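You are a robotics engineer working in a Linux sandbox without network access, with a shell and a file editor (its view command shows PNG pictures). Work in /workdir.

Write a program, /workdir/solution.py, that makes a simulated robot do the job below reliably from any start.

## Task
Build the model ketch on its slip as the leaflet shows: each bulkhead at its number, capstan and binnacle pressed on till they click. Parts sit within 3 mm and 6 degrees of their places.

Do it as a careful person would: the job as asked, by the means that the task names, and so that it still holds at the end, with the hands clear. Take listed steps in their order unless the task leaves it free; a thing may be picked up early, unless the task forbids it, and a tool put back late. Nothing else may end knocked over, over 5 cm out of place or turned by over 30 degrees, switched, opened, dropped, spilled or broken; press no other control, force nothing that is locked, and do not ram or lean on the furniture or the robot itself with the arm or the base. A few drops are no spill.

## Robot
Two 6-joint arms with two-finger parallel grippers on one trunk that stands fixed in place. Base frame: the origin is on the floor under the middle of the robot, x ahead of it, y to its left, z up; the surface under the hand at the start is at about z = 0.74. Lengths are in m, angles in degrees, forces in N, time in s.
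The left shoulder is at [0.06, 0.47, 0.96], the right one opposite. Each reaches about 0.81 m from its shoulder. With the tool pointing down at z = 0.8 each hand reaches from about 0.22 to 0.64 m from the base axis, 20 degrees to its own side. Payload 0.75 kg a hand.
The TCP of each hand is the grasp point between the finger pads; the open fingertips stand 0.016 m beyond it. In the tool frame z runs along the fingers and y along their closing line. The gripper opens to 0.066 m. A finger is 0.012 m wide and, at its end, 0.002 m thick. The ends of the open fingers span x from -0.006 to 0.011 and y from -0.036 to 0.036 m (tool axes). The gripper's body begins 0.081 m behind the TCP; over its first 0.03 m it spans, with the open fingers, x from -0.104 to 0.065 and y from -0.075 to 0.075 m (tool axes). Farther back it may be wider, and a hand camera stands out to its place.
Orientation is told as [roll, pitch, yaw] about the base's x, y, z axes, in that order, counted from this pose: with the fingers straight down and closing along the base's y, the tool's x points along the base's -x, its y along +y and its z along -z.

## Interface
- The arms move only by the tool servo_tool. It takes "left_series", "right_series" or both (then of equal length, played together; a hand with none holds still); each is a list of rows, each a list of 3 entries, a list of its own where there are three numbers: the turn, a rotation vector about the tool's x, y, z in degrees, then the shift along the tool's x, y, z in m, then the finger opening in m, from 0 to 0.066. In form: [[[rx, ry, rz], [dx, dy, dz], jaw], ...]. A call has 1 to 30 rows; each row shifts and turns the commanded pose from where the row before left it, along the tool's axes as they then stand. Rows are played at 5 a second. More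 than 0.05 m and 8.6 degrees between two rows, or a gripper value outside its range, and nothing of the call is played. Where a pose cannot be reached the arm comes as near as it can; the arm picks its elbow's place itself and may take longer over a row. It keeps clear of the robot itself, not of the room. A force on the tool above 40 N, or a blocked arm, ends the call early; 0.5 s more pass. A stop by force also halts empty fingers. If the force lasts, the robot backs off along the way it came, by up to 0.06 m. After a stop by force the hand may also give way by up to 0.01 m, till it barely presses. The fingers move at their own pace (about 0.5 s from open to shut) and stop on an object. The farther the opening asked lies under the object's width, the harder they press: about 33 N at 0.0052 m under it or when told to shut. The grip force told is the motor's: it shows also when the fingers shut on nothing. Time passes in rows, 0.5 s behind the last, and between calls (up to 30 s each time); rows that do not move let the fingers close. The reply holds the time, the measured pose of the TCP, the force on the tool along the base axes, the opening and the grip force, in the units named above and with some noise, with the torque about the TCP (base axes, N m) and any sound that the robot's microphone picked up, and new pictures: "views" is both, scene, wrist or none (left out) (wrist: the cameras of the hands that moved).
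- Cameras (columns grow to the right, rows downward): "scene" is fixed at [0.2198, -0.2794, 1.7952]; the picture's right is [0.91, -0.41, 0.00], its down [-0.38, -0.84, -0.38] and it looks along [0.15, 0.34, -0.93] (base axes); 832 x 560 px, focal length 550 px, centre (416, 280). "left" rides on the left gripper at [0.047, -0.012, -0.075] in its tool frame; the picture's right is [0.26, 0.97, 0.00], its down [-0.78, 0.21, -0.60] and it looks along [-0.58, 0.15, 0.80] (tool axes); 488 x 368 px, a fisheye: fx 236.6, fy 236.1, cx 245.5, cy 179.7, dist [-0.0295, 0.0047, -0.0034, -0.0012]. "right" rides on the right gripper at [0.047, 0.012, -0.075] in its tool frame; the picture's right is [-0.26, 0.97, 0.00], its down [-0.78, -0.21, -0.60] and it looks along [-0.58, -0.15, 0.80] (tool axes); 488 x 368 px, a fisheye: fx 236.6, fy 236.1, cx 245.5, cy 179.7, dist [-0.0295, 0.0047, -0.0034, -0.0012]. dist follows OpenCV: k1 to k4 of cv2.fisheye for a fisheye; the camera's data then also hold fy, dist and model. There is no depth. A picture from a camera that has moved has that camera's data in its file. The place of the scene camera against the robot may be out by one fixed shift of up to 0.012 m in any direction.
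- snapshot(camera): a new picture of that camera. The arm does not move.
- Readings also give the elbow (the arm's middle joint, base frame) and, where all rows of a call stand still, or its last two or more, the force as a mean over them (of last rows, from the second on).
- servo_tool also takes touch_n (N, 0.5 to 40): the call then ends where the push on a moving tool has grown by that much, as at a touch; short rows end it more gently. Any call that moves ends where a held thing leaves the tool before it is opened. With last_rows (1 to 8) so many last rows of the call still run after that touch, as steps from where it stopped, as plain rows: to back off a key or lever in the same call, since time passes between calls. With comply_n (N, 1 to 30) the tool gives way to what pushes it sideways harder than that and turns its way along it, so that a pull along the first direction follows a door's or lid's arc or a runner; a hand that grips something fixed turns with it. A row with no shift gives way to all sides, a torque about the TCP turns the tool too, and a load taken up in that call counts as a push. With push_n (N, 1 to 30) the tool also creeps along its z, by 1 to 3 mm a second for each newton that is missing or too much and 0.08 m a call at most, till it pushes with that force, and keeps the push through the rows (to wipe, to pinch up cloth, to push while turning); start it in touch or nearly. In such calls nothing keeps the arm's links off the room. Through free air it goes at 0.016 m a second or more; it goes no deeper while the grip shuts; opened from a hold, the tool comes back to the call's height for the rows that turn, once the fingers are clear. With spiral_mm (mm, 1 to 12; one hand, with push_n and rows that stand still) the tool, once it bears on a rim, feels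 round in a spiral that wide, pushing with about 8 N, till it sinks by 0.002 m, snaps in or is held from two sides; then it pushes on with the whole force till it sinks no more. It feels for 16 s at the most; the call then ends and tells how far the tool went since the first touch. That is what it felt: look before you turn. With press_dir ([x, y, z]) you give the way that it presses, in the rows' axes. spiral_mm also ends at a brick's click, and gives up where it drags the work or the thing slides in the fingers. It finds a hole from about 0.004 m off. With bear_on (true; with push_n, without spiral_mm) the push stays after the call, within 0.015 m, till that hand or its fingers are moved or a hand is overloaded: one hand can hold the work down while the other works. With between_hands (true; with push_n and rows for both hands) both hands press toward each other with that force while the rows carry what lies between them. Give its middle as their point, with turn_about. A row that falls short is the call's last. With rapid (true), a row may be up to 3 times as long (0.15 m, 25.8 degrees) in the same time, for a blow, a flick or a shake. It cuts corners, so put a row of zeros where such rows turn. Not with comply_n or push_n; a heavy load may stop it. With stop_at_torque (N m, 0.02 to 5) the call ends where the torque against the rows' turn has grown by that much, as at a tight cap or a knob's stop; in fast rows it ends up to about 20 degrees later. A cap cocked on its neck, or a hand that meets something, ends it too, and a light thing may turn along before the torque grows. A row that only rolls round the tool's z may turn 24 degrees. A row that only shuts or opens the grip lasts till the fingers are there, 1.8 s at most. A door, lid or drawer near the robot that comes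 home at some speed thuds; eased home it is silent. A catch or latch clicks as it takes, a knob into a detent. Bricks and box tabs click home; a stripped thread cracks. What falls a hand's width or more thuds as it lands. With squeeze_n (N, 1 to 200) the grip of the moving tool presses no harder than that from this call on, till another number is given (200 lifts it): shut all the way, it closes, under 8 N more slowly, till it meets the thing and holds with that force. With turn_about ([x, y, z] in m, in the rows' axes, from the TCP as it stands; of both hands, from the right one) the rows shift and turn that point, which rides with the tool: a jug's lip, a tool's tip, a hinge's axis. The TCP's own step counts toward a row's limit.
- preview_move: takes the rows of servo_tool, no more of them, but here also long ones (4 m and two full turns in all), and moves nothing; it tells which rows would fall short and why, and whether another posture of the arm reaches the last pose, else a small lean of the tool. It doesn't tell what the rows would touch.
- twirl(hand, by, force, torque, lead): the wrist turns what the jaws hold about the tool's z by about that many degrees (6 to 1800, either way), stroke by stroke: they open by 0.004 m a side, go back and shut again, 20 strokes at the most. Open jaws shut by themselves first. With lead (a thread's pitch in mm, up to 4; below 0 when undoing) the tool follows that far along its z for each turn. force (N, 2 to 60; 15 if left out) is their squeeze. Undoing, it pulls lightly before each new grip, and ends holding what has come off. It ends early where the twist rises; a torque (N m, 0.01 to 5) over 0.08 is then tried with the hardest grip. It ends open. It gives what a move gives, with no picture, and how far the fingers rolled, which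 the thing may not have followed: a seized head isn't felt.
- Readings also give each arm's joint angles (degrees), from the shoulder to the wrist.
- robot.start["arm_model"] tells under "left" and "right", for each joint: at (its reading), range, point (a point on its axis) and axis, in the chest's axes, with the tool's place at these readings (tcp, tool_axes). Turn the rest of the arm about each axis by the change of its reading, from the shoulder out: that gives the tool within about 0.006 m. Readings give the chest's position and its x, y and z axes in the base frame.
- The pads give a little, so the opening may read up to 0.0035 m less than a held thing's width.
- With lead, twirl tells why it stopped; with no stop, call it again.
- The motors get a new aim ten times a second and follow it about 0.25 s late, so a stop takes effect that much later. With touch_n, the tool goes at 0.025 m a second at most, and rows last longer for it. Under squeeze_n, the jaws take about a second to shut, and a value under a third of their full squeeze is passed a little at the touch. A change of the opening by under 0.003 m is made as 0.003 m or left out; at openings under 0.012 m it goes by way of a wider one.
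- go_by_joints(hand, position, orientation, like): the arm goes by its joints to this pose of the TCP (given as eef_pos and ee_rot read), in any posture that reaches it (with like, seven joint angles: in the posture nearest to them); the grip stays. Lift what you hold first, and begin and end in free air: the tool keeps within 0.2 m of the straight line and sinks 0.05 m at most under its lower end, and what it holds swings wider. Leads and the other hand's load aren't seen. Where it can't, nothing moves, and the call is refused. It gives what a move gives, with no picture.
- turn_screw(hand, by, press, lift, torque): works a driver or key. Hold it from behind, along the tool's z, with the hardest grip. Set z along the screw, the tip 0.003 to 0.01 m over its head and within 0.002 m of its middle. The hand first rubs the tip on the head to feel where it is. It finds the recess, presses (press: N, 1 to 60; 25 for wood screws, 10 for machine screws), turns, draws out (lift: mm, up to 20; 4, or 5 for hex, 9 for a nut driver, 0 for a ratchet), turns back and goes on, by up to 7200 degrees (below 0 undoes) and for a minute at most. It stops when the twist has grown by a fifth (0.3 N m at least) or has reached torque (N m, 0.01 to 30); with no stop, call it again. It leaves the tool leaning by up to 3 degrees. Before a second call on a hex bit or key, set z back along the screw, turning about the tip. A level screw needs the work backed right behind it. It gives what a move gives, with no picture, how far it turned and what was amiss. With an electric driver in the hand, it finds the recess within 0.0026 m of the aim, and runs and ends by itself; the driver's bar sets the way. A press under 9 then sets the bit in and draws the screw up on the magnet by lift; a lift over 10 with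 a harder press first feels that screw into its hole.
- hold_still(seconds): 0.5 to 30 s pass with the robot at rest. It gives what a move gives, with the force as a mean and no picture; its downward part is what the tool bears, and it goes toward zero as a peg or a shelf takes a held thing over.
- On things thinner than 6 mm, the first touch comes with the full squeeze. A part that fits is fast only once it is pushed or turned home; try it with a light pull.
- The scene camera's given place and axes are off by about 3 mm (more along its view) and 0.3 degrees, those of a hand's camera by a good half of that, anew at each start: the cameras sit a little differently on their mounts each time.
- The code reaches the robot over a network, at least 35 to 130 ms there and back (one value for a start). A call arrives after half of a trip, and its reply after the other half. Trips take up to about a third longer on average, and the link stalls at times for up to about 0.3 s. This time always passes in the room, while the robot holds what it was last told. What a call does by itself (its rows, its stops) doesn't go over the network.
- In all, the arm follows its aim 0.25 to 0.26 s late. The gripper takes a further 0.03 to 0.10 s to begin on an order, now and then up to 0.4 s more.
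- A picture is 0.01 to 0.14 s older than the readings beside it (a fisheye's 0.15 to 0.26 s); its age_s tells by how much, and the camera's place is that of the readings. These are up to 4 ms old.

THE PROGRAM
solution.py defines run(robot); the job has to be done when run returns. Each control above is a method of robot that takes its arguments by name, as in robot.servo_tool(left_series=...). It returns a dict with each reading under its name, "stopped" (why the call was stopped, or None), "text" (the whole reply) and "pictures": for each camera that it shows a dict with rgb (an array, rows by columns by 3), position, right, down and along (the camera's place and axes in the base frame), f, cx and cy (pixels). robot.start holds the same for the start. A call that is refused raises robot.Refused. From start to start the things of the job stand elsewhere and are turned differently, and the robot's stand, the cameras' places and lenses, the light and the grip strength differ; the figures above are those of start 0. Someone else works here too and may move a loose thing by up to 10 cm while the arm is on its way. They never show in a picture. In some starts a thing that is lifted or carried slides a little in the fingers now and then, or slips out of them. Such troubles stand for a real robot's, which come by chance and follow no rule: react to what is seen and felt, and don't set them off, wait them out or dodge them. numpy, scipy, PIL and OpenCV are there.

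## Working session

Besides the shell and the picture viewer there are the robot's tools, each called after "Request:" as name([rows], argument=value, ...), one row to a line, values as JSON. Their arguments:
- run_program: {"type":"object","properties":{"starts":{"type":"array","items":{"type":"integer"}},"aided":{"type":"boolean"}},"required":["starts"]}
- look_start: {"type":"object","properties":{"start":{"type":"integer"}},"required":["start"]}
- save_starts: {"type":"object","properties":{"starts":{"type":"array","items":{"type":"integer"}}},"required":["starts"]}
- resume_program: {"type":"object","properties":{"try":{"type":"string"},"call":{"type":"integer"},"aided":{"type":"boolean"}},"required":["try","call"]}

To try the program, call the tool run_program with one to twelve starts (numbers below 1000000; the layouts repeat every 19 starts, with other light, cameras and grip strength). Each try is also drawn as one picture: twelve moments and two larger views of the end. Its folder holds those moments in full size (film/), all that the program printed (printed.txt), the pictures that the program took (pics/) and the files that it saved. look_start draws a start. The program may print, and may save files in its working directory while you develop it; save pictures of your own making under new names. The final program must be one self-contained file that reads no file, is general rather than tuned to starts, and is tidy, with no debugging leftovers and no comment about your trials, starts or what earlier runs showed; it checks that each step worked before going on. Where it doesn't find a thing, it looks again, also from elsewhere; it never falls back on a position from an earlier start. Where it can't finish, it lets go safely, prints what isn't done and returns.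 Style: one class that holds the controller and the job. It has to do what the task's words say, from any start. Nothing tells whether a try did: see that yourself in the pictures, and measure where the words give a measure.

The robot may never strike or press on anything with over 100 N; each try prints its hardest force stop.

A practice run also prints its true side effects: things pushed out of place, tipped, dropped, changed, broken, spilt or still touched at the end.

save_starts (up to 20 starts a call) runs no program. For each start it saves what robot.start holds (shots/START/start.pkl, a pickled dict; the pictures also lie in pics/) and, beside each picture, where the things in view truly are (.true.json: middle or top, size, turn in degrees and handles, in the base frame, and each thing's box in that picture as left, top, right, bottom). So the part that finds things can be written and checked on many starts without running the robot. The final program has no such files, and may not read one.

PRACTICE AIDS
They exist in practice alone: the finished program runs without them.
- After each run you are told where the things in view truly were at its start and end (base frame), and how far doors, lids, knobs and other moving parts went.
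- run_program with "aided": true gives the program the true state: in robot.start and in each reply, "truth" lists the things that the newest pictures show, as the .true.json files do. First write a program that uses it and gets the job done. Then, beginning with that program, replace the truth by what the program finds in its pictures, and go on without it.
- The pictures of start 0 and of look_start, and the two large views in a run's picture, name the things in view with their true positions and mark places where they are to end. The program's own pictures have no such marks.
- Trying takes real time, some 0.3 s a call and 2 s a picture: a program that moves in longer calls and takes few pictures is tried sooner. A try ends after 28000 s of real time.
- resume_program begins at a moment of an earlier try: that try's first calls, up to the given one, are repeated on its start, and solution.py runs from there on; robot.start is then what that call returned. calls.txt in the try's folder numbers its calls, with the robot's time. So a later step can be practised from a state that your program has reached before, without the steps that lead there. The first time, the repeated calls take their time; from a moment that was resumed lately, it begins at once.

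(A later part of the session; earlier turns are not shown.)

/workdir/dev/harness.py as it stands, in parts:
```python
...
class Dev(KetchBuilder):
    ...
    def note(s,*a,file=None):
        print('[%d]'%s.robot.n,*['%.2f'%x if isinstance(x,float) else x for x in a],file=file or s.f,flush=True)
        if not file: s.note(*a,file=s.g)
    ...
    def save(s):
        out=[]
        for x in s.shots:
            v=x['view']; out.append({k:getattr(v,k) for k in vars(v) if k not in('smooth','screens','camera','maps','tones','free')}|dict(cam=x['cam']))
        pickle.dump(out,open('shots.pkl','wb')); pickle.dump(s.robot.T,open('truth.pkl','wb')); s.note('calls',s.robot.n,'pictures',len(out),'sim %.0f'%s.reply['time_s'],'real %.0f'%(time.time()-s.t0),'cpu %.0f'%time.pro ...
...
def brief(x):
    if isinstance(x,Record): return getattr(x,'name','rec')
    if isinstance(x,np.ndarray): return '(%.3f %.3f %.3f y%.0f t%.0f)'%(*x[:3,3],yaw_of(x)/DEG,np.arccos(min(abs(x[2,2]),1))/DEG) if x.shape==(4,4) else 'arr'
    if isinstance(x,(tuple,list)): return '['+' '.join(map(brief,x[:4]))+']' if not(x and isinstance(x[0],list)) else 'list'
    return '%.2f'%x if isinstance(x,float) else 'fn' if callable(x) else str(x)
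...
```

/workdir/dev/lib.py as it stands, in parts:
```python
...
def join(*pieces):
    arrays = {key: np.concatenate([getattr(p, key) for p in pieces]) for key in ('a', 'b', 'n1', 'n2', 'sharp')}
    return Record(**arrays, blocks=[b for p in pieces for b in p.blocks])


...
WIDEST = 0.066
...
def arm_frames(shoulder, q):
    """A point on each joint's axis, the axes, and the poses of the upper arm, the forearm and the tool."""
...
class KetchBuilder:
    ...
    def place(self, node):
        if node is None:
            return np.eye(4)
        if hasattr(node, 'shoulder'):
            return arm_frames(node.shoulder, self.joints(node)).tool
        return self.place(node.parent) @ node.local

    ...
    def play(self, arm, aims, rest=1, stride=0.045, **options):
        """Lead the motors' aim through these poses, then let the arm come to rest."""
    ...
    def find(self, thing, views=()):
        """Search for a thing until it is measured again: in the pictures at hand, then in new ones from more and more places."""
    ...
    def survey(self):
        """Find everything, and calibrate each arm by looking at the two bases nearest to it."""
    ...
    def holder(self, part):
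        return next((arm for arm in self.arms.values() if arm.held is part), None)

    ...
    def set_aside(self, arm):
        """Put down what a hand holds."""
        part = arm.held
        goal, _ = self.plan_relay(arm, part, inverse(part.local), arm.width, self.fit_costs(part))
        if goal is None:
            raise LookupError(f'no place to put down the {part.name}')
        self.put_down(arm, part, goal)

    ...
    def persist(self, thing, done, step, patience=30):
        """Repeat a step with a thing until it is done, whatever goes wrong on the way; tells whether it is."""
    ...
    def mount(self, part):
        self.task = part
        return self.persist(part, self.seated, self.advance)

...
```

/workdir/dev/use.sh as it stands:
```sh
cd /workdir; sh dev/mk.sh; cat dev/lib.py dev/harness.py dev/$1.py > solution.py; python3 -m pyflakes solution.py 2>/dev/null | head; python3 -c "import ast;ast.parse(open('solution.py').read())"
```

```bash
cd /workdir && cat src/find.py
```

```text
    # ------------------------------------------------------------ finding things

    def overview(self, choice=0):
        """A picture of the scene camera with the arms swung out of its way; a later choice swings them elsewhere."""
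        points = grid_points(np.arange(0.22, 0.65, 0.03), np.arange(-0.55, 0.6, 0.03), [TABLE])
        postures = [REST] + [UPRIGHT + np.r_[waist, 0, 0, 0, 0, 0] * DEG for waist in (-30, -60, -90)]
        eye = Record(pose=self.place(self.scene), screens=[])
        for arm in self.arms.values():
            free = [in_sight(eye, points, self.screens(arm, q)).mean() + 0.04 * q[0] for q in postures]
            q = postures[np.argsort(free)[-1 - choice]]
            if not arm.held and np.abs(self.joints(arm) - q).max() > 8 * DEG:
                self.travel(arm, q)
        view = self.snap(self.scene)
        self.set_screens(view)
        return view

    def look(self, point, things=(), sights=(), ranges=(0.15, 0.2), arms=None):
        """A picture of a place from the nearest free hand that can take one."""
        arms = arms or sorted(self.arms.values(), key=lambda arm: np.linalg.norm(arm.shoulder - point))
        for ranges, arm in product((ranges, (0.24, 0.29, 0.35, 0.42)), arms):
            q = None if arm.held else self.viewpoint(arm, point, things, sights, ranges)
            if q is not None:
                self.travel(arm, q, WIDEST)
                view = self.snap(arm.camera)
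                view.sight = self.sight(arm.camera, point)
                self.set_screens(view)
                self.observe(view, *self.landmarks(point))
                return view
        raise RuntimeError('no camera has a place to look from')

    def landmarks(self, point):
        """The bases near a point, the nearest first."""
        bases = [(np.linalg.norm(self.middle(base) - point), base) for base in (self.slip, self.rack, self.board) if not base.lost]
        return [base for distance, base in sorted(bases, key=lambda pair: pair[0]) if distance < 0.33]

    def find(self, thing, views=()):
        """Search for a thing until it is measured again: in the pictures at hand, then in new ones from more and more places."""
        locate = self.locate_bench if thing is self.bench else self.locate_part if thing.host else self.locate_base
        places = [self.middle(thing)[:2]] * thing.known + [(0.4, y) for y in (-0.4, -0.15, 0.15, 0.4)]
        looks = [partial(self.look, np.r_[place, TABLE + 0.03], ranges=(0.26, 0.32)) for place in places if self.arms['left'].calibrated]
        thing.refuted = []
        for look in [None] * bool(views) + [self.overview, *looks, partial(self.overview, 1)]:
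            try:
                if locate(thing, *([look()] if look else views)):
                    return
            except RuntimeError as trouble:
                print(f'looking for the {thing.name}: {trouble}')
                thing.lost = True
        raise LookupError(f'the {thing.name} is nowhere to be seen')

    def locate_bench(self, bench, view):
        """The bench stands square in front of the robot."""
        spread = play_of((0.025, 0.07, 0), Z * 0.5 * DEG)
        fits = [seek_shape(view, bench.shape, flat_pose(x, 0.05, TABLE, 0), spread) for x in np.arange(0.55, 0.81, 0.05)]
        scores = coat_scores([view], bench.coats, np.array([fit.pose for fit in fits]))
        fit = fits[np.argmax(scores + [fit.merit for fit in fits])]
        if fit.share > 0.3:
            self.put(bench, None, fit.pose, (0.015, 0.015, 0.3 * MM), (0.05 * DEG, 0.05 * DEG, DEG))
            self.measure(view, bench, 0.3)
        return not bench.lost

    def bench_points(self, view, height):
        """Points at a height over that part of the bench where the view can show loose things."""
        points = grid_points(np.arange(0.1, 0.85, 0.004), np.arange(-0.65, 0.7, 0.004), [TABLE + height])
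        x, y, _ = apply(inverse(self.place(self.bench)), points).T
        near = np.linalg.norm(points - view.pose[:3, 3], axis=1) < (0.45 if view.fisheye else 2)
        return points[(-0.4 < x) & (x < np.where(np.abs(y) < 0.27, -0.05, 0.08)) & (np.abs(y) < 0.595) & near]

    def key_spots(self, views, thing, key, points, count):
        taken = [apply(self.place(other), c.corners) for other in self.known(thing, self.bench) if not other.lost
                 for c in other.coats if alike(c.colour, key.colour)]
        return spots(views, key, points, taken, count) if len(points) else []

    def level_pose(self, view, thing, height):
        """Where one picture shows a big thing that stands level at a height over the bench, or None."""
        seeds = [np.array(poses_at(point, key, [np.eye(3)], 36)) for key in thing.coats if key.key
                 for point in self.key_spots([view], thing, key, self.bench_points(view, height + key.centre[2]),
                                             90 if key.size > 0.1 else 6)]
        if not seeds:
            return None
        poses = np.array([poses[coat_scores([view], thing.coats, poses).argmax()] for poses in seeds])
        poses, _ = climb([view], thing, poses, play_of((0.012, 0.012, 0), Z * 4 * DEG), len(poses))
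        poses = poses[distinct(thing, poses, 0.02, 8 * DEG)[:6]]
        poses = poses if thing.twin is None else np.r_[poses, poses[:3] @ thing.twin]
        others = self.shapes(self.root(thing), *self.riders(self.root(thing)))
        fits = [seek_shape(view, thing.shape, T, play_of((0.012, 0.012, 2 * MM), Z * 2.5 * DEG), others, 2) for T in poses]
        scores = coat_scores([view], thing.coats, np.array([fit.pose for fit in fits]))
        best = np.argmax(scores + [fit.merit for fit in fits])
        return fits[best].pose if fits[best].share > 0.45 and scores[best] > 0.4 else None

    def nearby_pose(self, view, base):
        """Where one picture shows the edges of a base, or of the deck on it, around where it was; or None."""
        guide = self.deck if self.deck.parent is base else base
        place, spread = self.place(guide), play_of((0.02, 0.02, 2 * MM), Z * 4 * DEG)
        fits = [seek_shape(view, guide.shape, nudged(place, np.r_[x, y, 0, 0, 0, 3 * yaw]), spread, tries=2)
                for x, y, yaw in product((0, -0.06, 0.06), repeat=3)]
        fit = max(fits, key=lambda fit: fit.merit)
        return fit.pose @ inverse(place) @ self.place(base) if fit.share > 0.4 else None

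    def locate_base(self, base, view):
        """The slip's colours do not show under its deck. A rack keeps its way round."""
        T = None if self.deck.parent is base else self.level_pose(view, base, 0)
        if T is None and base.known:
            T = self.nearby_pose(view, base)
        if T is None:
            return False
        yaw = yaw_of(T) + np.pi * (base is self.rack and T[:3, 0] @ base.local[:3, 0] < 0)
        self.put(base, None, flat_pose(*T[:2, 3], TABLE, yaw), (0.015, 0.015, 0.3 * MM), (0.1 * DEG, 0.1 * DEG, 2 * DEG))
        self.shows(view, base)
        return not self.arms['left'].calibrated or self.verify(base)

    def guess_usual(self, view, part):
        """Suppose a part to be in its store, in its seat or lying level, if the picture suggests it."""
        base = self.things[part.store[0]] if part.store else None
        others = [other.local[:3, 3] for other in self.known(part) if other.parent is base and not other.lost]
        places = [(base, pose(place)) for place in np.multiply(part.store[1] if base else (), MM)
                  if not any(np.linalg.norm(place - other) < 0.01 for other in others)]
        host = self.things[part.host]
        places += [(host, part.seat)] * (self.slip is self.root(host) and part.touched)
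        if places:
            scores = coat_scores([view], part.coats, np.array([self.place(parent) @ local for parent, local in places]))
            if scores.max() > 0.15:
                self.put(part, *places[scores.argmax()], (0.6 * MM, 1.5 * MM, 0.5 * MM + 4 * MM * part.touched), DEG)
                return True
        T = self.level_pose(view, part, MAT * MM) if part is self.deck else None
        if T is not None:
            self.put(part, None, T, (0.01, 0.01, 3 * MM), 1.5 * DEG)
            self.measure(view, part)
        return T is not None

    def verify(self, thing):
        """Measure a thing from two sides; it counts as lost unless it shows."""
        sights, seen = [], []
        for _ in range(2):
            view = self.look(self.middle(thing), [thing], sights)
            sights.append(view.sight)
            seen.append(self.shows(view, thing))
        thing.lost = seen.count(True) <= seen.count(False)
        return not thing.lost

    def shows(self, view, thing):
        """Whether a picture shows a thing's edges and colours where it is supposed to be (None: out of sight)."""
        if self.deck.parent is thing:
            seen = self.observe(view, self.deck)
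            return seen['slip'] or seen['deck']
        seen = self.observe(view, thing)[thing.name]
        return seen and bool(thing.host is None or coat_scores([view], thing.coats, self.place(thing)[None])[0] > 0.15)

    def likely_places(self, view, part):
        """Where a picture suggests that a part lies, as (score, view, key, pose); parts are laid out on their board."""
        found, others, keys = [], self.shapes(part), [key for key in part.coats if key.key]
        for key in keys:
            for point in self.key_spots([view], part, key, self.bench_points(view, 0.018), 10):
                poses = np.array(poses_at(point, key, part.stances[:, :3, :3], 16))
                poses, scores = climb([view], part, poses, play_of((3 * MM, 3 * MM, 0), Z * 10 * DEG), 4)
                around = project(view, point + grid_points(*[np.linspace(-1, 1, 12) * (key.size + 0.025)] * 2, [0]))
                clutter = np.max([sample(colour_map(view, colour), around) for colour in (key.colour, 'yellow')], 0).mean()
                covered = not in_sight(view, np.array([[*point[:2], TABLE + 0.01]]), others)[0]
                astray = (np.abs(apply(inverse(self.place(self.board)), point)[:2]) > (0.21, 0.2)).any()
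                doubt = 1.5 * max(clutter - (key.size / (key.size + 0.025)) ** 2 / 4, 0) + 0.3 * covered
                if scores[0] - doubt > 0.2:
                    uppermost = max(keys, key=lambda key: key.area * np.maximum(key.normals @ poses[0, 2, :3], 0).mean())
                    found.append((scores[0] - doubt - 0.5 * (astray and not part.touched), view, uppermost, poses[0]))
        return found

    def locate_part(self, part, *views):
        if self.guess_usual(views[0], part) and self.verify(part):
            return True
        places = [place for view in views for place in self.likely_places(view, part)]
        for _, view, key, T in sorted(places, key=lambda place: -place[0])[:2 + len(views)]:
            point = apply(T, key.centre)
            if sum(np.linalg.norm(point - other) < 0.02 for other in part.refuted) < 2:
                part.refuted.append(point)
                if self.examine(view, part, key, T):
                    return True
        part.known = False
        return False

    def examine(self, first, part, key, T):
        """Look from two sides at what a first picture suggested, and fit the part there in any attitude."""
        point, views = apply(T, key.centre), []
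        back = unit(first.pose[:3, 3] - point)
        around = grid_points(*[np.arange(-0.018, 0.019, 0.003)] * 2, [0])
        for heights in (np.arange(-0.018, 0.13 if part.touched else 0.03, 0.003), np.arange(-0.018, 0.019, 0.003)):
            self.put(part, None, shifted(T, point - apply(T, key.centre)), 0.01, 10 * DEG)
            part.lost = True
            views.append(self.look(point, [part], [view.sight for view in views]))
            points = (point + around[:, None] + np.outer(heights, back / back[2])).reshape(-1, 3)
            found = self.key_spots([first, *views][-2:], part, key, points[points[:, 2] > TABLE], 1)
            if not found:
                return False
            point = found[0]
        fit = any_attitude(views, part, key, point, self.shapes(part))
        if fit.share > 0.33 and fit.score > 0.35:
            self.put(part, None, fit.pose, 2 * MM, 4 * DEG)
            part.lost = not self.measure(views[1], part, max(0.4, 1 - 1.2 * fit.share)).good
        return not part.lost

    def survey(self):
        """Find everything, and calibrate each arm by looking at the two bases nearest to it."""
        bases, views = [self.slip, self.board, self.rack], [self.overview()]
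        for base in [self.bench] + bases:
            self.find(base, views)
        for part in self.parts:
            self.guess_usual(views[0], part)
        for arm in self.arms.values():
            for base in sorted(bases, key=lambda base: np.linalg.norm(self.middle(base) - arm.shoulder))[1::-1]:
                sights = []
                for _ in range(2):
                    view = self.look(self.middle(base), [base], sights, (0.2, 0.26), [arm])
                    self.observe(view, *self.riders(base))
                    sights.append(view.sight)
                    views += [view] * (base is self.board)
            arm.calibrated = True
        for base in bases:
            base.home = self.place(base)
        for part in self.parts:
            if part.lost:
                with suppress(LookupError):
                    self.find(part, views)

    @staticmethod
    def root(thing):
        """What a thing stands on in the end, short of the bench."""
        while thing.parent is not None and not hasattr(thing.parent, 'shoulder'):
            thing = thing.parent
        return thing
```

```bash
cd /workdir && cat > dev/m10.py <<'E'
class Drop(Dev):
    drop=None
    def follow(s,arm,path,**k):
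        if arm.held and s.drop and s.drop[0]==arm.held.name and len(path)>4:
            s.drop[1]-=1
            if s.drop[1]<0:
                cut=max(2,int(len(path)*s.drop[2])); s.drop=None
                super().follow(arm,path[:cut],rest=0)
                s.note('DROP',arm.held.name,brief(s.place(arm.held)))
                arm.jaw=min(arm.width+.012,WIDEST); s.play(arm,[],rest=2); arm.jaw=0.; s.play(arm,[],rest=2)
                arm.aim,arm.synced=arm_frames(arm.shoulder,arm.q).tool,False
                raise RuntimeError('dropped')
        super().follow(arm,path,**k)
def run(robot):
    d=Drop(robot)
    try:
        rng=np.random.default_rng(int(1e4*abs(robot.start['left_eef_pos'][0]+3*robot.start['right_eef_pos'][1]))+SEED)
        d.survey(); ok=[]
        b=list(rng.permutation(7)[:2]); ps=[d.parts[k] for k in sorted(b)]+d.parts[7:]
        d.parts=ps
        for p in ps:
            d.drop=[p.name,int(rng.random()<.75),rng.uniform(.2,.95)] if rng.random()<(.35 if p is d.deck else .7) else None
            good=d.mount(p); ok.append((p.name,good))
            for a in d.arms.values():
                if a.held: d.persist(a.held,lambda q: not d.holder(q),lambda q: d.set_aside(d.holder(q)),4)
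            if p is d.deck and not good: break
        d.note('UNDONE',[n for n,g in ok if not g])
    except Exception: d.note(traceback.format_exc())
    d.save(); print('\n'*3000)
SEED=0
E
sh dev/use.sh m10
```

```text
(no output)
```

Request:
run_program(starts=[100,101,102,103,104,105,106,107], aided=true)

```text
start 100: the program ran to its end; ended at 2022 s after 806 calls; force stops 0; side effects: none; picture: runs/033_start100/film.png
truly, at the start (base frame, m): keel building slip middle [0.614, 0.097, 0.791], turned -91.0 degrees; bulkhead middle [0.517, 0.43, 0.773], turned 7.0 degrees; bulkhead middle [0.648, 0.447, 0.773], turned 7.0 degrees; bulkhead middle [0.43, 0.418, 0.773], turned 7.0 degrees; bulkhead middle [0.691, 0.452, 0.773], turned 7.0 degrees; bulkhead middle [0.56, 0.435, 0.773], turned 7.0 degrees; bulkhead middle [0.473, 0.424, 0.773], turned 7.0 degrees; bulkhead middle [0.604, 0.441, 0.773], turned 7.0 degrees; ship deck middle [0.556, -0.186, 0.76], turned -1.0 degrees; ship cabin middle [0.377, -0.309, 0.758], turned 157.0 degrees; dinghy middle [0.487, -0.298, 0.756], turned -91.0 degrees; short mast middle [0.64, -0.304, 0.816], turned -91.0 degrees; tall mast middle [0.69, -0.305, 0.841], turned -91.0 degrees; capstan middle [0.557, -0.369, 0.751], turned 1.0 degrees; binnacle middle [0.608, -0.351, 0.753], turned -79.0 degrees; ship fittings board middle [0.557, -0.234, 0.755], turned -91.0 degrees
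truly, at the end (base frame, m): keel building slip middle [0.477, 0.023, 0.791], turned -41.0 degrees; bulkhead middle [0.46, 0.419, 0.773], turned 22.0 degrees; bulkhead middle [0.533, -0.027, 0.801], turned 139.0 degrees; bulkhead middle [0.379, 0.386, 0.773], turned 22.0 degrees; bulkhead middle [0.47, 0.029, 0.801], turned 140.0 degrees; bulkhead middle [0.501, 0.435, 0.773], turned 22.0 degrees; bulkhead middle [0.42, 0.402, 0.773], turned 22.0 degrees; bulkhead middle [0.542, 0.451, 0.773], turned 22.0 degrees; ship deck middle [0.475, 0.024, 0.838], turned -41.0 degrees; ship cabin middle [0.449, 0.047, 0.843], turned 139.0 degrees; dinghy middle [0.681, 0.036, 0.748], turned 137.0 degrees; short mast middle [0.626, -0.365, 0.816], turned -109.0 degrees; tall mast middle [0.668, -0.36, 0.841], turned -79.0 degrees; capstan middle [0.549, -0.041, 0.843], turned 145.0 degrees; binnacle middle [0.391, 0.098, 0.846], turned 137.0 degrees

start 101: the program ran to its end; ended at 2427 s after 919 calls; force stops 1, the hardest at 45 N; side effects: ship cabin on the floor; picture: runs/033_start101/film.png
truly, at the start (base frame, m): keel building slip middle [0.499, 0.03, 0.791], turned -87.0 degrees; bulkhead middle [0.442, 0.375, 0.773], turned 0.0 degrees; bulkhead middle [0.574, 0.375, 0.773], turned 0.0 degrees; bulkhead middle [0.354, 0.375, 0.773], turned 0.0 degrees; bulkhead middle [0.618, 0.375, 0.773], turned 0.0 degrees; bulkhead middle [0.486, 0.375, 0.773], turned 0.0 degrees; bulkhead middle [0.398, 0.375, 0.773], turned 0.0 degrees; bulkhead middle [0.53, 0.375, 0.773], turned 0.0 degrees; ship deck middle [0.45, -0.248, 0.76], turned -1.0 degrees; ship cabin middle [0.277, -0.394, 0.759], turned -50.0 degrees; dinghy middle [0.382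, -0.41, 0.755], turned -72.0 degrees; short mast middle [0.536, -0.365, 0.816], turned -91.0 degrees; tall mast middle [0.586, -0.366, 0.841], turned -91.0 degrees; capstan middle [0.433, -0.38, 0.761], turned -91.0 degrees; binnacle middle [0.605, -0.414, 0.753], turned -61.0 degrees; bulkhead board middle [0.486, 0.375, 0.75], turned -90.0 degrees
truly, at the end (base frame, m): keel building slip middle [0.292, -0.055, 0.791], turned -94.0 degrees; bulkhead middle [0.44, 0.375, 0.773], turned 0.0 degrees; bulkhead middle [0.572, 0.375, 0.773], turned 0.0 degrees; bulkhead middle [0.352, 0.375, 0.773], turned 0.0 degrees; bulkhead middle [0.616, 0.375, 0.773], turned 0.0 degrees; bulkhead middle [0.484, 0.375, 0.773], turned 0.0 degrees; ship deck middle [0.292, -0.054, 0.838], turned -94.0 degrees; dinghy middle [0.291, -0.075, 0.851], turned -94.0 degrees; short mast middle [0.297, 0.016, 0.864], turned -140.0 degrees; tall mast middle [0.486, -0.345, 0.841], turned -52.0 degrees; capstan middle [0.286, -0.151, 0.843], turned 153.0 degrees; binnacle middle [0.709, -0.379, 0.749], turned 128.0 degrees; bulkhead board middle [0.484, 0.375, 0.75], turned -90.0 degrees

start 102: the program ran to its end; ended at 1077 s after 589 calls; force stops 0; side effects: none; picture: runs/033_start102/film.png
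truly, at the start (base frame, m): keel building slip middle [0.418, 0.085, 0.791], turned -89.0 degrees; bulkhead middle [0.375, 0.441, 0.773], turned 4.0 degrees; bulkhead middle [0.507, 0.45, 0.773], turned 4.0 degrees; bulkhead middle [0.287, 0.434, 0.773], turned 4.0 degrees; bulkhead middle [0.551, 0.453, 0.773], turned 4.0 degrees; bulkhead middle [0.419, 0.444, 0.773], turned 4.0 degrees; bulkhead middle [0.331, 0.437, 0.773], turned 4.0 degrees; bulkhead middle [0.463, 0.447, 0.773], turned 4.0 degrees; ship deck middle [0.408, -0.215, 0.76], turned -3.0 degrees; ship cabin middle [0.248, -0.35, 0.761], turned 36.0 degrees; dinghy middle [0.354, -0.297, 0.756], turned -179.0 degrees; short mast middle [0.488, -0.336, 0.816], turned -93.0 degrees; tall mast middle [0.538, -0.339, 0.841], turned -93.0 degrees; capstan middle [0.402, -0.297, 0.761], turned -93.0 degrees; binnacle middle [0.453, -0.331, 0.757], turned -89.0 degrees; ship fittings board middle [0.407, -0.263, 0.755], turned -93.0 degrees
truly, at the end (base frame, m): keel building slip middle [0.3, 0.09, 0.791], turned -89.0 degrees; bulkhead middle [0.383, 0.44, 0.773], turned 4.0 degrees; bulkhead middle [0.514, 0.45, 0.773], turned 4.0 degrees; bulkhead middle [0.3, 0.057, 0.801], turned -87.0 degrees; bulkhead middle [0.558, 0.454, 0.773], turned 4.0 degrees; bulkhead middle [0.427, 0.444, 0.773], turned 4.0 degrees; bulkhead middle [0.339, 0.437, 0.773], turned 4.0 degrees; bulkhead middle [0.296, 0.225, 0.801], turned 91.0 degrees; ship deck middle [0.3, 0.092, 0.838], turned -89.0 degrees; ship cabin middle [0.299, 0.127, 0.843], turned -89.0 degrees; dinghy middle [0.3, 0.071, 0.851], turned 92.0 degrees; short mast middle [0.298, 0.162, 0.864], turned 46.0 degrees; tall mast middle [0.301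, 0.036, 0.889], turned -73.0 degrees; capstan middle [0.302, -0.006, 0.843], turned -9.0 degrees; binnacle middle [0.297, 0.204, 0.846], turned 173.0 degrees; ketch leaflet middle [0.664, 0.102, 0.873], turned -87.0 degrees

start 103: the program ran to its end; ended at 1400 s after 698 calls; force stops 0; side effects: none; picture: runs/033_start103/film.png
truly, at the start (base frame, m): keel building slip middle [0.462, 0.099, 0.791], turned -74.0 degrees; bulkhead middle [0.413, 0.443, 0.773], turned 5.0 degrees; bulkhead middle [0.544, 0.454, 0.773], turned 5.0 degrees; bulkhead middle [0.325, 0.436, 0.773], turned 5.0 degrees; bulkhead middle [0.588, 0.457, 0.773], turned 5.0 degrees; bulkhead middle [0.457, 0.447, 0.773], turned 5.0 degrees; bulkhead middle [0.369, 0.439, 0.773], turned 5.0 degrees; bulkhead middle [0.501, 0.45, 0.773], turned 5.0 degrees; ship deck middle [0.453, -0.192, 0.76], turned 0.0 degrees; ship cabin middle [0.305, -0.354, 0.76], turned -22.0 degrees; dinghy middle [0.38, -0.294, 0.756], turned 93.0 degrees; short mast middle [0.54, -0.308, 0.816], turned -90.0 degrees; tall mast middle [0.59, -0.308, 0.841], turned -90.0 degrees; capstan middle [0.411, -0.38, 0.751], turned 12.0 degrees; binnacle middle [0.475, -0.363, 0.752], turned -70.0 degrees; ship fittings board middle [0.455, -0.24, 0.755], turned -90.0 degrees
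truly, at the end (base frame, m): keel building slip middle [0.32, 0.099, 0.791], turned -88.0 degrees; bulkhead middle [0.415, 0.443, 0.773], turned 5.0 degrees; bulkhead middle [0.547, 0.454, 0.773], turned 5.0 degrees; bulkhead middle [0.327, 0.435, 0.773], turned 5.0 degrees; bulkhead middle [0.59, 0.458, 0.773], turned 5.0 degrees; bulkhead middle [0.602, 0.351, 0.747], turned -107.0 degrees; bulkhead middle [0.317, 0.192, 0.801], turned -89.0 degrees; bulkhead middle [0.503, 0.45, 0.773], turned 5.0 degrees; ship deck middle [0.32, 0.101, 0.838], turned -88.0 degrees; ship cabin middle [0.319, 0.136, 0.843], turned 91.0 degrees; dinghy middle [0.321, 0.08, 0.851], turned -88.0 degrees; short mast middle [0.385, -0.257, 0.755], turned 31.0 degrees; tall mast middle [0.323, 0.047, 0.889], turned -46.0 degrees; capstan middle [0.323, 0.003, 0.843], turned -82.0 degrees; binnacle middle [0.316, 0.213, 0.846], turned -92.0 degrees; ship fittings board middle [0.455, -0.24, 0.755], turned -90.0 degrees

start 104: the program ran to its end; ended at 1119 s after 555 calls; force stops 0; side effects: none; picture: runs/033_start104/film.png
truly, at the start (base frame, m): keel building slip middle [0.539, 0.053, 0.791], turned -93.0 degrees; bulkhead middle [0.407, 0.391, 0.773], turned 6.0 degrees; bulkhead middle [0.539, 0.404, 0.773], turned 6.0 degrees; bulkhead middle [0.32, 0.382, 0.773], turned 6.0 degrees; bulkhead middle [0.583, 0.408, 0.773], turned 6.0 degrees; bulkhead middle [0.451, 0.395, 0.773], turned 6.0 degrees; bulkhead middle [0.364, 0.386, 0.773], turned 6.0 degrees; bulkhead middle [0.495, 0.399, 0.773], turned 6.0 degrees; ship deck middle [0.435, -0.244, 0.76], turned 1.0 degrees; ship cabin middle [0.298, -0.373, 0.761], turned -18.0 degrees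; dinghy middle [0.37, -0.359, 0.756], turned -89.0 degrees; short mast middle [0.523, -0.359, 0.816], turned -89.0 degrees; tall mast middle [0.573, -0.358, 0.841], turned -89.0 degrees; capstan middle [0.42, -0.376, 0.761], turned -89.0 degrees; binnacle middle [0.508, -0.436, 0.749], turned 116.0 degrees; ship fittings board middle [0.437, -0.292, 0.755], turned -89.0 degrees
truly, at the end (base frame, m): keel building slip middle [0.315, 0.026, 0.791], turned -98.0 degrees; bulkhead middle [0.299, -0.091, 0.801], turned -98.0 degrees; bulkhead middle [0.539, 0.404, 0.773], turned 6.0 degrees; bulkhead middle [0.31, -0.007, 0.801], turned -96.0 degrees; bulkhead middle [0.583, 0.408, 0.773], turned 6.0 degrees; bulkhead middle [0.452, 0.395, 0.773], turned 6.0 degrees; bulkhead middle [0.364, 0.386, 0.773], turned 6.0 degrees; bulkhead middle [0.495, 0.399, 0.773], turned 6.0 degrees; ship deck middle [0.315, 0.027, 0.838], turned -98.0 degrees; ship cabin middle [0.32, 0.062, 0.843], turned -97.0 degrees; dinghy middle [0.312, 0.006, 0.851], turned 83.0 degrees; short mast middle [0.325, 0.097, 0.864], turned 97.0 degrees; tall mast middle [0.309, -0.026, 0.889], turned -58.0 degrees; capstan middle [0.302, -0.07, 0.843], turned -21.0 degrees; binnacle middle [0.675, -0.413, 0.749], turned 168.0 degrees; ship fittings board middle [0.437, -0.292, 0.755], turned -89.0 degrees

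start 105: the program ran to its end; ended at 1829 s after 785 calls; force stops 0; side effects: none; picture: runs/033_start105/film.png
truly, at the start (base frame, m): keel building slip middle [0.539, 0.085, 0.791], turned -81.0 degrees; bulkhead middle [0.489, 0.427, 0.773], turned 2.0 degrees; bulkhead middle [0.621, 0.432, 0.773], turned 2.0 degrees; bulkhead middle [0.401, 0.423, 0.773], turned 2.0 degrees; bulkhead middle [0.665, 0.434, 0.773], turned 2.0 degrees; bulkhead middle [0.533, 0.428, 0.773], turned 2.0 degrees; bulkhead middle [0.445, 0.425, 0.773], turned 2.0 degrees; bulkhead middle [0.577, 0.43, 0.773], turned 2.0 degrees; ship deck middle [0.505, -0.213, 0.76], turned 4.0 degrees; ship cabin middle [0.367, -0.357, 0.761], turned 77.0 degrees; dinghy middle [0.557, -0.359, 0.756], turned 120.0 degrees; short mast middle [0.6, -0.323, 0.816], turned -86.0 degrees; tall mast middle [0.65, -0.319, 0.841], turned -86.0 degrees; capstan middle [0.451, -0.338, 0.761], turned 138.0 degrees; binnacle middle [0.494, -0.342, 0.757], turned -34.0 degrees; ship fittings board middle [0.511, -0.261, 0.755], turned -86.0 degrees
truly, at the end (base frame, m): keel building slip middle [0.364, 0.047, 0.791], turned -81.0 degrees; bulkhead middle [0.49, 0.426, 0.773], turned 2.0 degrees; bulkhead middle [0.622, 0.432, 0.773], turned 2.0 degrees; bulkhead middle [0.666, 0.434, 0.773], turned 2.0 degrees; bulkhead middle [0.446, 0.425, 0.773], turned 2.0 degrees; bulkhead middle [0.578, 0.43, 0.773], turned 2.0 degrees; ship deck middle [0.364, 0.049, 0.838], turned -81.0 degrees; ship cabin middle [0.358, 0.083, 0.843], turned -81.0 degrees; dinghy middle [0.367, 0.029, 0.851], turned 99.0 degrees; short mast middle [0.624, -0.226, 0.755], turned -63.0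 degrees; tall mast middle [0.393, -0.225, 0.755], turned -122.0 degrees; capstan middle [0.38, -0.048, 0.843], turned -97.0 degrees; binnacle middle [0.346, 0.159, 0.846], turned -74.0 degrees; hut roof middle [0.618, -0.645, 0.772], turned -90.0 degrees

start 106: the program ran to its end; ended at 1966 s after 904 calls; force stops 0; side effects: none; picture: runs/033_start106/film.png
truly, at the start (base frame, m): keel building slip middle [0.5, 0.056, 0.791], turned -93.0 degrees; bulkhead middle [0.427, 0.382, 0.773], turned -7.0 degrees; bulkhead middle [0.558, 0.365, 0.773], turned -7.0 degrees; bulkhead middle [0.34, 0.392, 0.773], turned -7.0 degrees; bulkhead middle [0.601, 0.36, 0.773], turned -7.0 degrees; bulkhead middle [0.471, 0.376, 0.773], turned -7.0 degrees; bulkhead middle [0.383, 0.387, 0.773], turned -7.0 degrees; bulkhead middle [0.514, 0.371, 0.773], turned -7.0 degrees; ship deck middle [0.453, -0.242, 0.76], turned 0.0 degrees; ship cabin middle [0.282, -0.411, 0.758], turned -145.0 degrees; dinghy middle [0.432, -0.333, 0.756], turned -5.0 degrees; short mast middle [0.54, -0.358, 0.816], turned -90.0 degrees; tall mast middle [0.59, -0.358, 0.841], turned -90.0 degrees; capstan middle [0.491, -0.43, 0.751], turned 169.0 degrees; binnacle middle [0.542, -0.431, 0.749], turned -86.0 degrees; ship fittings board middle [0.455, -0.29, 0.755], turned -90.0 degrees
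truly, at the end (base frame, m): keel building slip middle [0.359, 0.062, 0.791], turned -78.0 degrees; bulkhead middle [0.428, 0.382, 0.773], turned -7.0 degrees; bulkhead middle [0.374, -0.011, 0.801], turned 102.0 degrees; bulkhead middle [0.341, 0.393, 0.773], turned -7.0 degrees; bulkhead middle [0.602, 0.36, 0.773], turned -7.0 degrees; bulkhead middle [0.348, 0.112, 0.801], turned 102.0 degrees; bulkhead middle [0.384, 0.387, 0.773], turned -7.0 degrees; bulkhead middle [0.515, 0.371, 0.773], turned -7.0 degrees; ship deck middle [0.358, 0.064, 0.838], turned -78.0 degrees; ship cabin middle [0.351, 0.098, 0.843], turned 101.0 degrees; dinghy middle [0.363, 0.044, 0.851], turned 102.0 degrees; short mast middle [0.344, 0.132, 0.864], turned 34.0 degrees; tall mast middle [0.381, -0.277, 0.755], turned 177.0 degrees; capstan middle [0.379, -0.032, 0.843], turned -62.0 degrees; binnacle middle [0.335, 0.174, 0.846], turned 56.0 degrees; ship fittings board middle [0.454, -0.291, 0.755], turned -90.0 degrees

start 107: the program ran to its end; ended at 1279 s after 621 calls; force stops 0; side effects: none; picture: runs/033_start107/film.png
truly, at the start (base frame, m): keel building slip middle [0.495, 0.036, 0.791], turned -99.0 degrees; bulkhead middle [0.423, 0.377, 0.773], turned -4.0 degrees; bulkhead middle [0.555, 0.367, 0.773], turned -4.0 degrees; bulkhead middle [0.335, 0.384, 0.773], turned -4.0 degrees; bulkhead middle [0.599, 0.364, 0.773], turned -4.0 degrees; bulkhead middle [0.467, 0.374, 0.773], turned -4.0 degrees; bulkhead middle [0.379, 0.381, 0.773], turned -4.0 degrees; bulkhead middle [0.511, 0.371, 0.773], turned -4.0 degrees; ship deck middle [0.453, -0.242, 0.76], turned 0.0 degrees; ship cabin middle [0.322, -0.408, 0.759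], turned -22.0 degrees; dinghy middle [0.387, -0.356, 0.756], turned -90.0 degrees; short mast middle [0.54, -0.358, 0.816], turned -90.0 degrees; tall mast middle [0.59, -0.358, 0.841], turned -90.0 degrees; capstan middle [0.487, -0.325, 0.761], turned -109.0 degrees; binnacle middle [0.559, -0.393, 0.757], turned 64.0 degrees; ship fittings board middle [0.455, -0.29, 0.755], turned -90.0 degrees
truly, at the end (base frame, m): keel building slip middle [0.318, 0.038, 0.791], turned -84.0 degrees; bulkhead middle [0.423, 0.377, 0.773], turned -4.0 degrees; bulkhead middle [0.335, 0.384, 0.773], turned -4.0 degrees; bulkhead middle [0.467, 0.374, 0.773], turned -4.0 degrees; bulkhead middle [0.379, 0.381, 0.773], turned -4.0 degrees; bulkhead middle [0.511, 0.371, 0.773], turned -4.0 degrees; ship deck middle [0.318, 0.04, 0.838], turned -84.0 degrees; ship cabin middle [0.314, 0.075, 0.843], turned 96.0 degrees; dinghy middle [0.32, 0.02, 0.851], turned 97.0 degrees; short mast middle [0.31, 0.11, 0.864], turned 51.0 degrees; tall mast middle [0.545, -0.315, 0.841], turned -102.0 degrees; capstan middle [0.328, -0.057, 0.843], turned 110.0 degrees; binnacle middle [0.306, 0.151, 0.846], turned 9.0 degrees; bulkhead board middle [0.467, 0.374, 0.75], turned -94.0 degrees; hut roof middle [0.568, -0.695, 0.772], turned -90.0 degrees; end wall middle [0.64, -0.695, 0.776], turned -90.0 degrees
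```

```bash
cd /workdir && cat > dev/c45.py <<'E'
# compact view of drop episodes
import sys,re,glob
for d in sorted(glob.glob(f'/workdir/runs/{sys.argv[1]}_start*')):
    if sys.argv[2:] and d.split('_start')[1] not in sys.argv[2:]: continue
    print('==',d.split('_start')[1]); seq=[]; n0=0
    for l in open(d+'/log.txt'):
        m=re.match(r'\[(\d+)\] (.*)',l.strip())
        if not m:
            if 'Error' in l: print('!!',l[:150])
            continue
        n,t=m[1],m[2].replace('bulkhead ','b')
        if t.startswith('== checkpoint'): seq=[]; n0=int(n)
        elif t.startswith('DROP'): seq.append('DROP'+t[t.find('('):].replace('0.','.'))
        elif t.startswith('TROUBLE') and 'dropped' not in t: seq.append(n+':'+re.sub(r"TROUBLE \w+\(.|.\)$|the ","",t)[:44])
        elif t.startswith('found'): seq.append('found'+re.sub(r' +',' ',t[t.find('('):t.rfind(' ')]).replace('0.','.'))
        elif t.startswith('examine'): seq.append('x')
        elif t.startswith(('hand_over','put_down','set_aside','drag','press_on')): seq.append(t.split()[0])
        elif t.startswith(('MOUNTED','FAILED')):
            if any('DROP' in s for s in seq) or t[0]=='F':
                ded=[s for i,s in enumerate(seq) if i==0 or s.split(':')[-1]!=seq[i-1].split(':')[-1]]
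                print('  ',t[:t.find('[')],'+%d'%(int(n)-n0),' '.join(ded)[:520])
E
python3 dev/c45.py 033
```

```text
== 100
   MOUNTED binnacle  +75 DROP(.618 -.362 .782 y64 t55) x found(.622 -.365 .761 y-0 t62) [-2.3 -1.2 .2] hand_over
   MOUNTED cabin  +96 DROP(.416 -.187 .818 y-152 t32) x found(.364 -.144 .766 y173 t1) [-2.2 -.4 -.5] 462:cabin is not where it was x found(.364 -.143 .765 y173 t1) [-2. -.2 -1. ] hand_over
   FAILED dinghy  +63 537:right arm stopped short: stopped in row 3 (r x found(.498 -.319 .750 y87 t2) [-2. -.4 1.6] set_aside put_down x found(.455 -.202 .749 y150 t8) [-2. -2.4 .7] set_aside 590:no place to put down dinghy set_aside 590:no place to put down dinghy
   FAILED short mast  +116 599:fingers missed short mast x 641:short mast is nowhere to be seen x 671:short mast is nowhere to be seen x 706:short mast is nowhere to be seen
   FAILED tall mast  +100 710:fingers landed on something by tall mast x 743:tall mast is nowhere to be seen x 775:tall mast is nowhere to be seen x 806:tall mast is nowhere to be seen
== 101
   MOUNTED b4  +64 70:b4 is not where it was found(.528 .376 .748 y0 t0) [-89.9 1.2 -.3] DROP(.528 .377 .766 y0 t0)
   MOUNTED b6  +82 DROP(.459 .275 .850 y144 t3) x found(.457 .271 .748 y-37 t48) [-.5 .9 -.8]
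   FAILED binnacle  +37 367:binnacle is not where it was x found(.653 -.432 .748 y-61 t87) [ 4. 2.8 -.3] 388:right arm stopped short: stopped in row 6 (r x found(.700 -.385 .747 y128 t87) [ 3.9 3.8 -1.1] 399:no way to take binnacle
   FAILED cabin  +158 401:cabin is not where it was x 502:cabin is nowhere to be seen x found(.338 .091 .756 y-86 t3) [ 88.9 54.7 -12.2] 557:no way to take cabin
   MOUNTED dinghy  +91 559:dinghy is not where it was x found(.392 -.506 .744 y-28 t17) [ 4.9 -.8 -1.3] DROP(.421 -.412 .865 y-176 t12) x found(.409 -.424 .764 y-32 t15) [4.9 .2 .1] hand_over
   FAILED tall mast  +30 896:tall mast is nowhere to be seen x 919:tall mast is nowhere to be seen
== 102
   MOUNTED b7  +78 DROP(.460 .445 .798 y-176 t0) x found(.471 .448 .763 y179 t12) [ 2.1 -2.6 5.4]
   MOUNTED capstan  +95 DROP(.359 -.095 .852 y154 t7) x found(.452 -.070 .751 y89 t90) [ .1 .8 -.2] press_on
   MOUNTED dinghy  +64 DROP(.357 -.297 .769 y1 t0) x found(.354 -.296 .748 y-177 t3) [ .1 2.6 -.4]
== 103
   FAILED b5  +51 DROP(.468 .295 .859 y142 t1) x found(.575 .391 .753 y98 t78) [-12.2 3.4 -.2] 78:fingers missed b5 x found(.598 .378 .751 y73 t80) [-11.8 3.8 -.5] 92:no way to take b5
   MOUNTED b6  +72 DROP(.358 .443 .786 y-175 t1) x found(.358 .441 .747 y-176 t1) [-13.5 3.6 -.8]
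   MOUNTED capstan  +83 DROP(.403 -.234 .882 y-128 t68) x found(.378 -.177 .758 y-149 t90) [-7.3 4.8 -1. ] press_on
   MOUNTED cabin  +90 DROP(.304 -.348 .818 y-21 t18) x found(.317 -.380 .760 y2 t85) [-3.8 2.7 .7] put_down x found(.432 .005 .740 y-0 t2) [-9.9 4.8 .5]
   FAILED short mast  +142 DROP(.308 .171 .865 y-110 t1) 574:right hand met something on its way down set_aside put_down x 621:short mast is nowhere to be seen x 659:short mast is nowhere to be seen
== 104
   FAILED binnacle  +25 hand_over DROP(.413 -.433 1.018 y-175 t88) x found(.672 -.397 .747 y-10 t87) [-5.6 .4 -.8] 283:no way to take binnacle
   MOUNTED cabin  +69 DROP(.347 -.293 .821 y-37 t15) x found(.345 -.294 .766 y-24 t86) [-7.5 1.1 -.7]
   MOUNTED short mast  +114 DROP(.431 -.032 .877 y-45 t33) x found(.391 .053 .735 y163 t84) [-4.6 2.5 -5.3] 441:left arm stopped short: stopped in row 7 (le x found(.418 .143 .750 y162 t89) [-5.7 -.2 2.7]
== 105
   MOUNTED b3  +95 DROP(.480 .225 .881 y149 t6) x found(.368 .240 .742 y-129 t90) [-3.3 -1.7 -.6] hand_over
   FAILED b5  +35 DROP(.528 .135 .900 y99 t0) x found(.398 .422 .718 y2 t4) [-134.6 286.5 -8.8] 190:no way to take b5
   MOUNTED capstan  +90 DROP(.450 -.249 .861 y37 t14) x found(.534 -.170 .759 y129 t89) [-3.9 -.2 -.5] press_on
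   MOUNTED cabin  +129 DROP(.371 -.012 .980 y-76 t4) x found(.369 -.009 .836 y96 t20) [-1.7 -.8 -.4]
   FAILED short mast  +113 DROP(.529 -.202 .822 y176 t18) x 644:short mast is nowhere to be seen
   FAILED tall mast  +93 DROP(.521 -.154 .869 y-104 t0) 710:tall mast does not show in hand set_aside put_down x 755:tall mast is nowhere to be seen x 785:tall mast is nowhere to be seen
== 106
   MOUNTED b2  +52 DROP(.558 .368 .756 y-8 t1)
   MOUNTED b5  +280 DROP(.474 .111 .924 y87 t0) x found(.333 .127 .742 y-28 t90) [ .8 2.2 -.6] set_aside put_down x found(.369 .535 .743 y-121 t90) [2. 1.9 .3] set_aside put_down x found(.400 .216 .743 y-92 t90) [ 1.6 1.7 -.6] set_aside put_down x found(.283 .119 .742 y-148 t89) [-. 2.6 -.9] set_aside put_down x found(.288 .107 .743 y120 t90) [ 1.1 2.1 -.4] set_aside put_down x found(.297 -.021 .743 y14 t90) [-.5 1.6 -. ] hand_over
   MOUNTED capstan  +80 DROP(.498 -.415 .778 y143 t90) x found(.497 -.415 .750 y-12 t90) [ 3.1 2. -1.1]
   MOUNTED binnacle  +88 hand_over DROP(.384 -.448 1.023 y99 t86) x found(.350 -.457 .747 y101 t87) [ 3. 1.6 -.7] press_on
   MOUNTED cabin  +63 DROP(.289 -.408 .802 y35 t15) x found(.273 -.430 .739 y36 t0) [ 1.6 .5 -.5]
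   MOUNTED dinghy  +75 DROP(.470 -.160 .864 y64 t19) x found(.448 -.133 .756 y25 t50) [.6 2.4 2. ] hand_over
   FAILED tall mast  +75 DROP(.380 -.031 .899 y-78 t0) hand_over 857:fingers missed tall mast 882:tall mast is nowhere to be seen
== 107
   MOUNTED b2  +57 DROP(.556 .370 .759 y-4 t0)
   MOUNTED capstan  +66 DROP(.453 -.227 .831 y58 t25) x found(.450 -.205 .758 y4 t89) [ 3.7 3.5 -.4]
   MOUNTED binnacle  +89 hand_over DROP(.352 -.041 .982 y116 t47) x found(.348 -.022 .838 y179 t89) [ 1. 1.7 -.4] hand_over
   MOUNTED cabin  +63 DROP(.329 -.403 .775 y-21 t15) x found(.340 -.435 .758 y141 t86) [ 4.7 2.9 -1.5]
   MOUNTED dinghy  +95 DROP(.347 -.030 .907 y-62 t12) x found(.343 -.031 .831 y109 t4) [3.8 1.3 .8] 460:left arm stopped short: stopped in row 4 (le x found(.358 -.045 .832 y-38 t1) [2. 2.3 1.7]
   MOUNTED short mast  +46 DROP(.543 -.356 .754 y135 t1)
   FAILED tall mast  +56 574:fingers landed on something by tall mast 593:tall mast is nowhere to be seen
```

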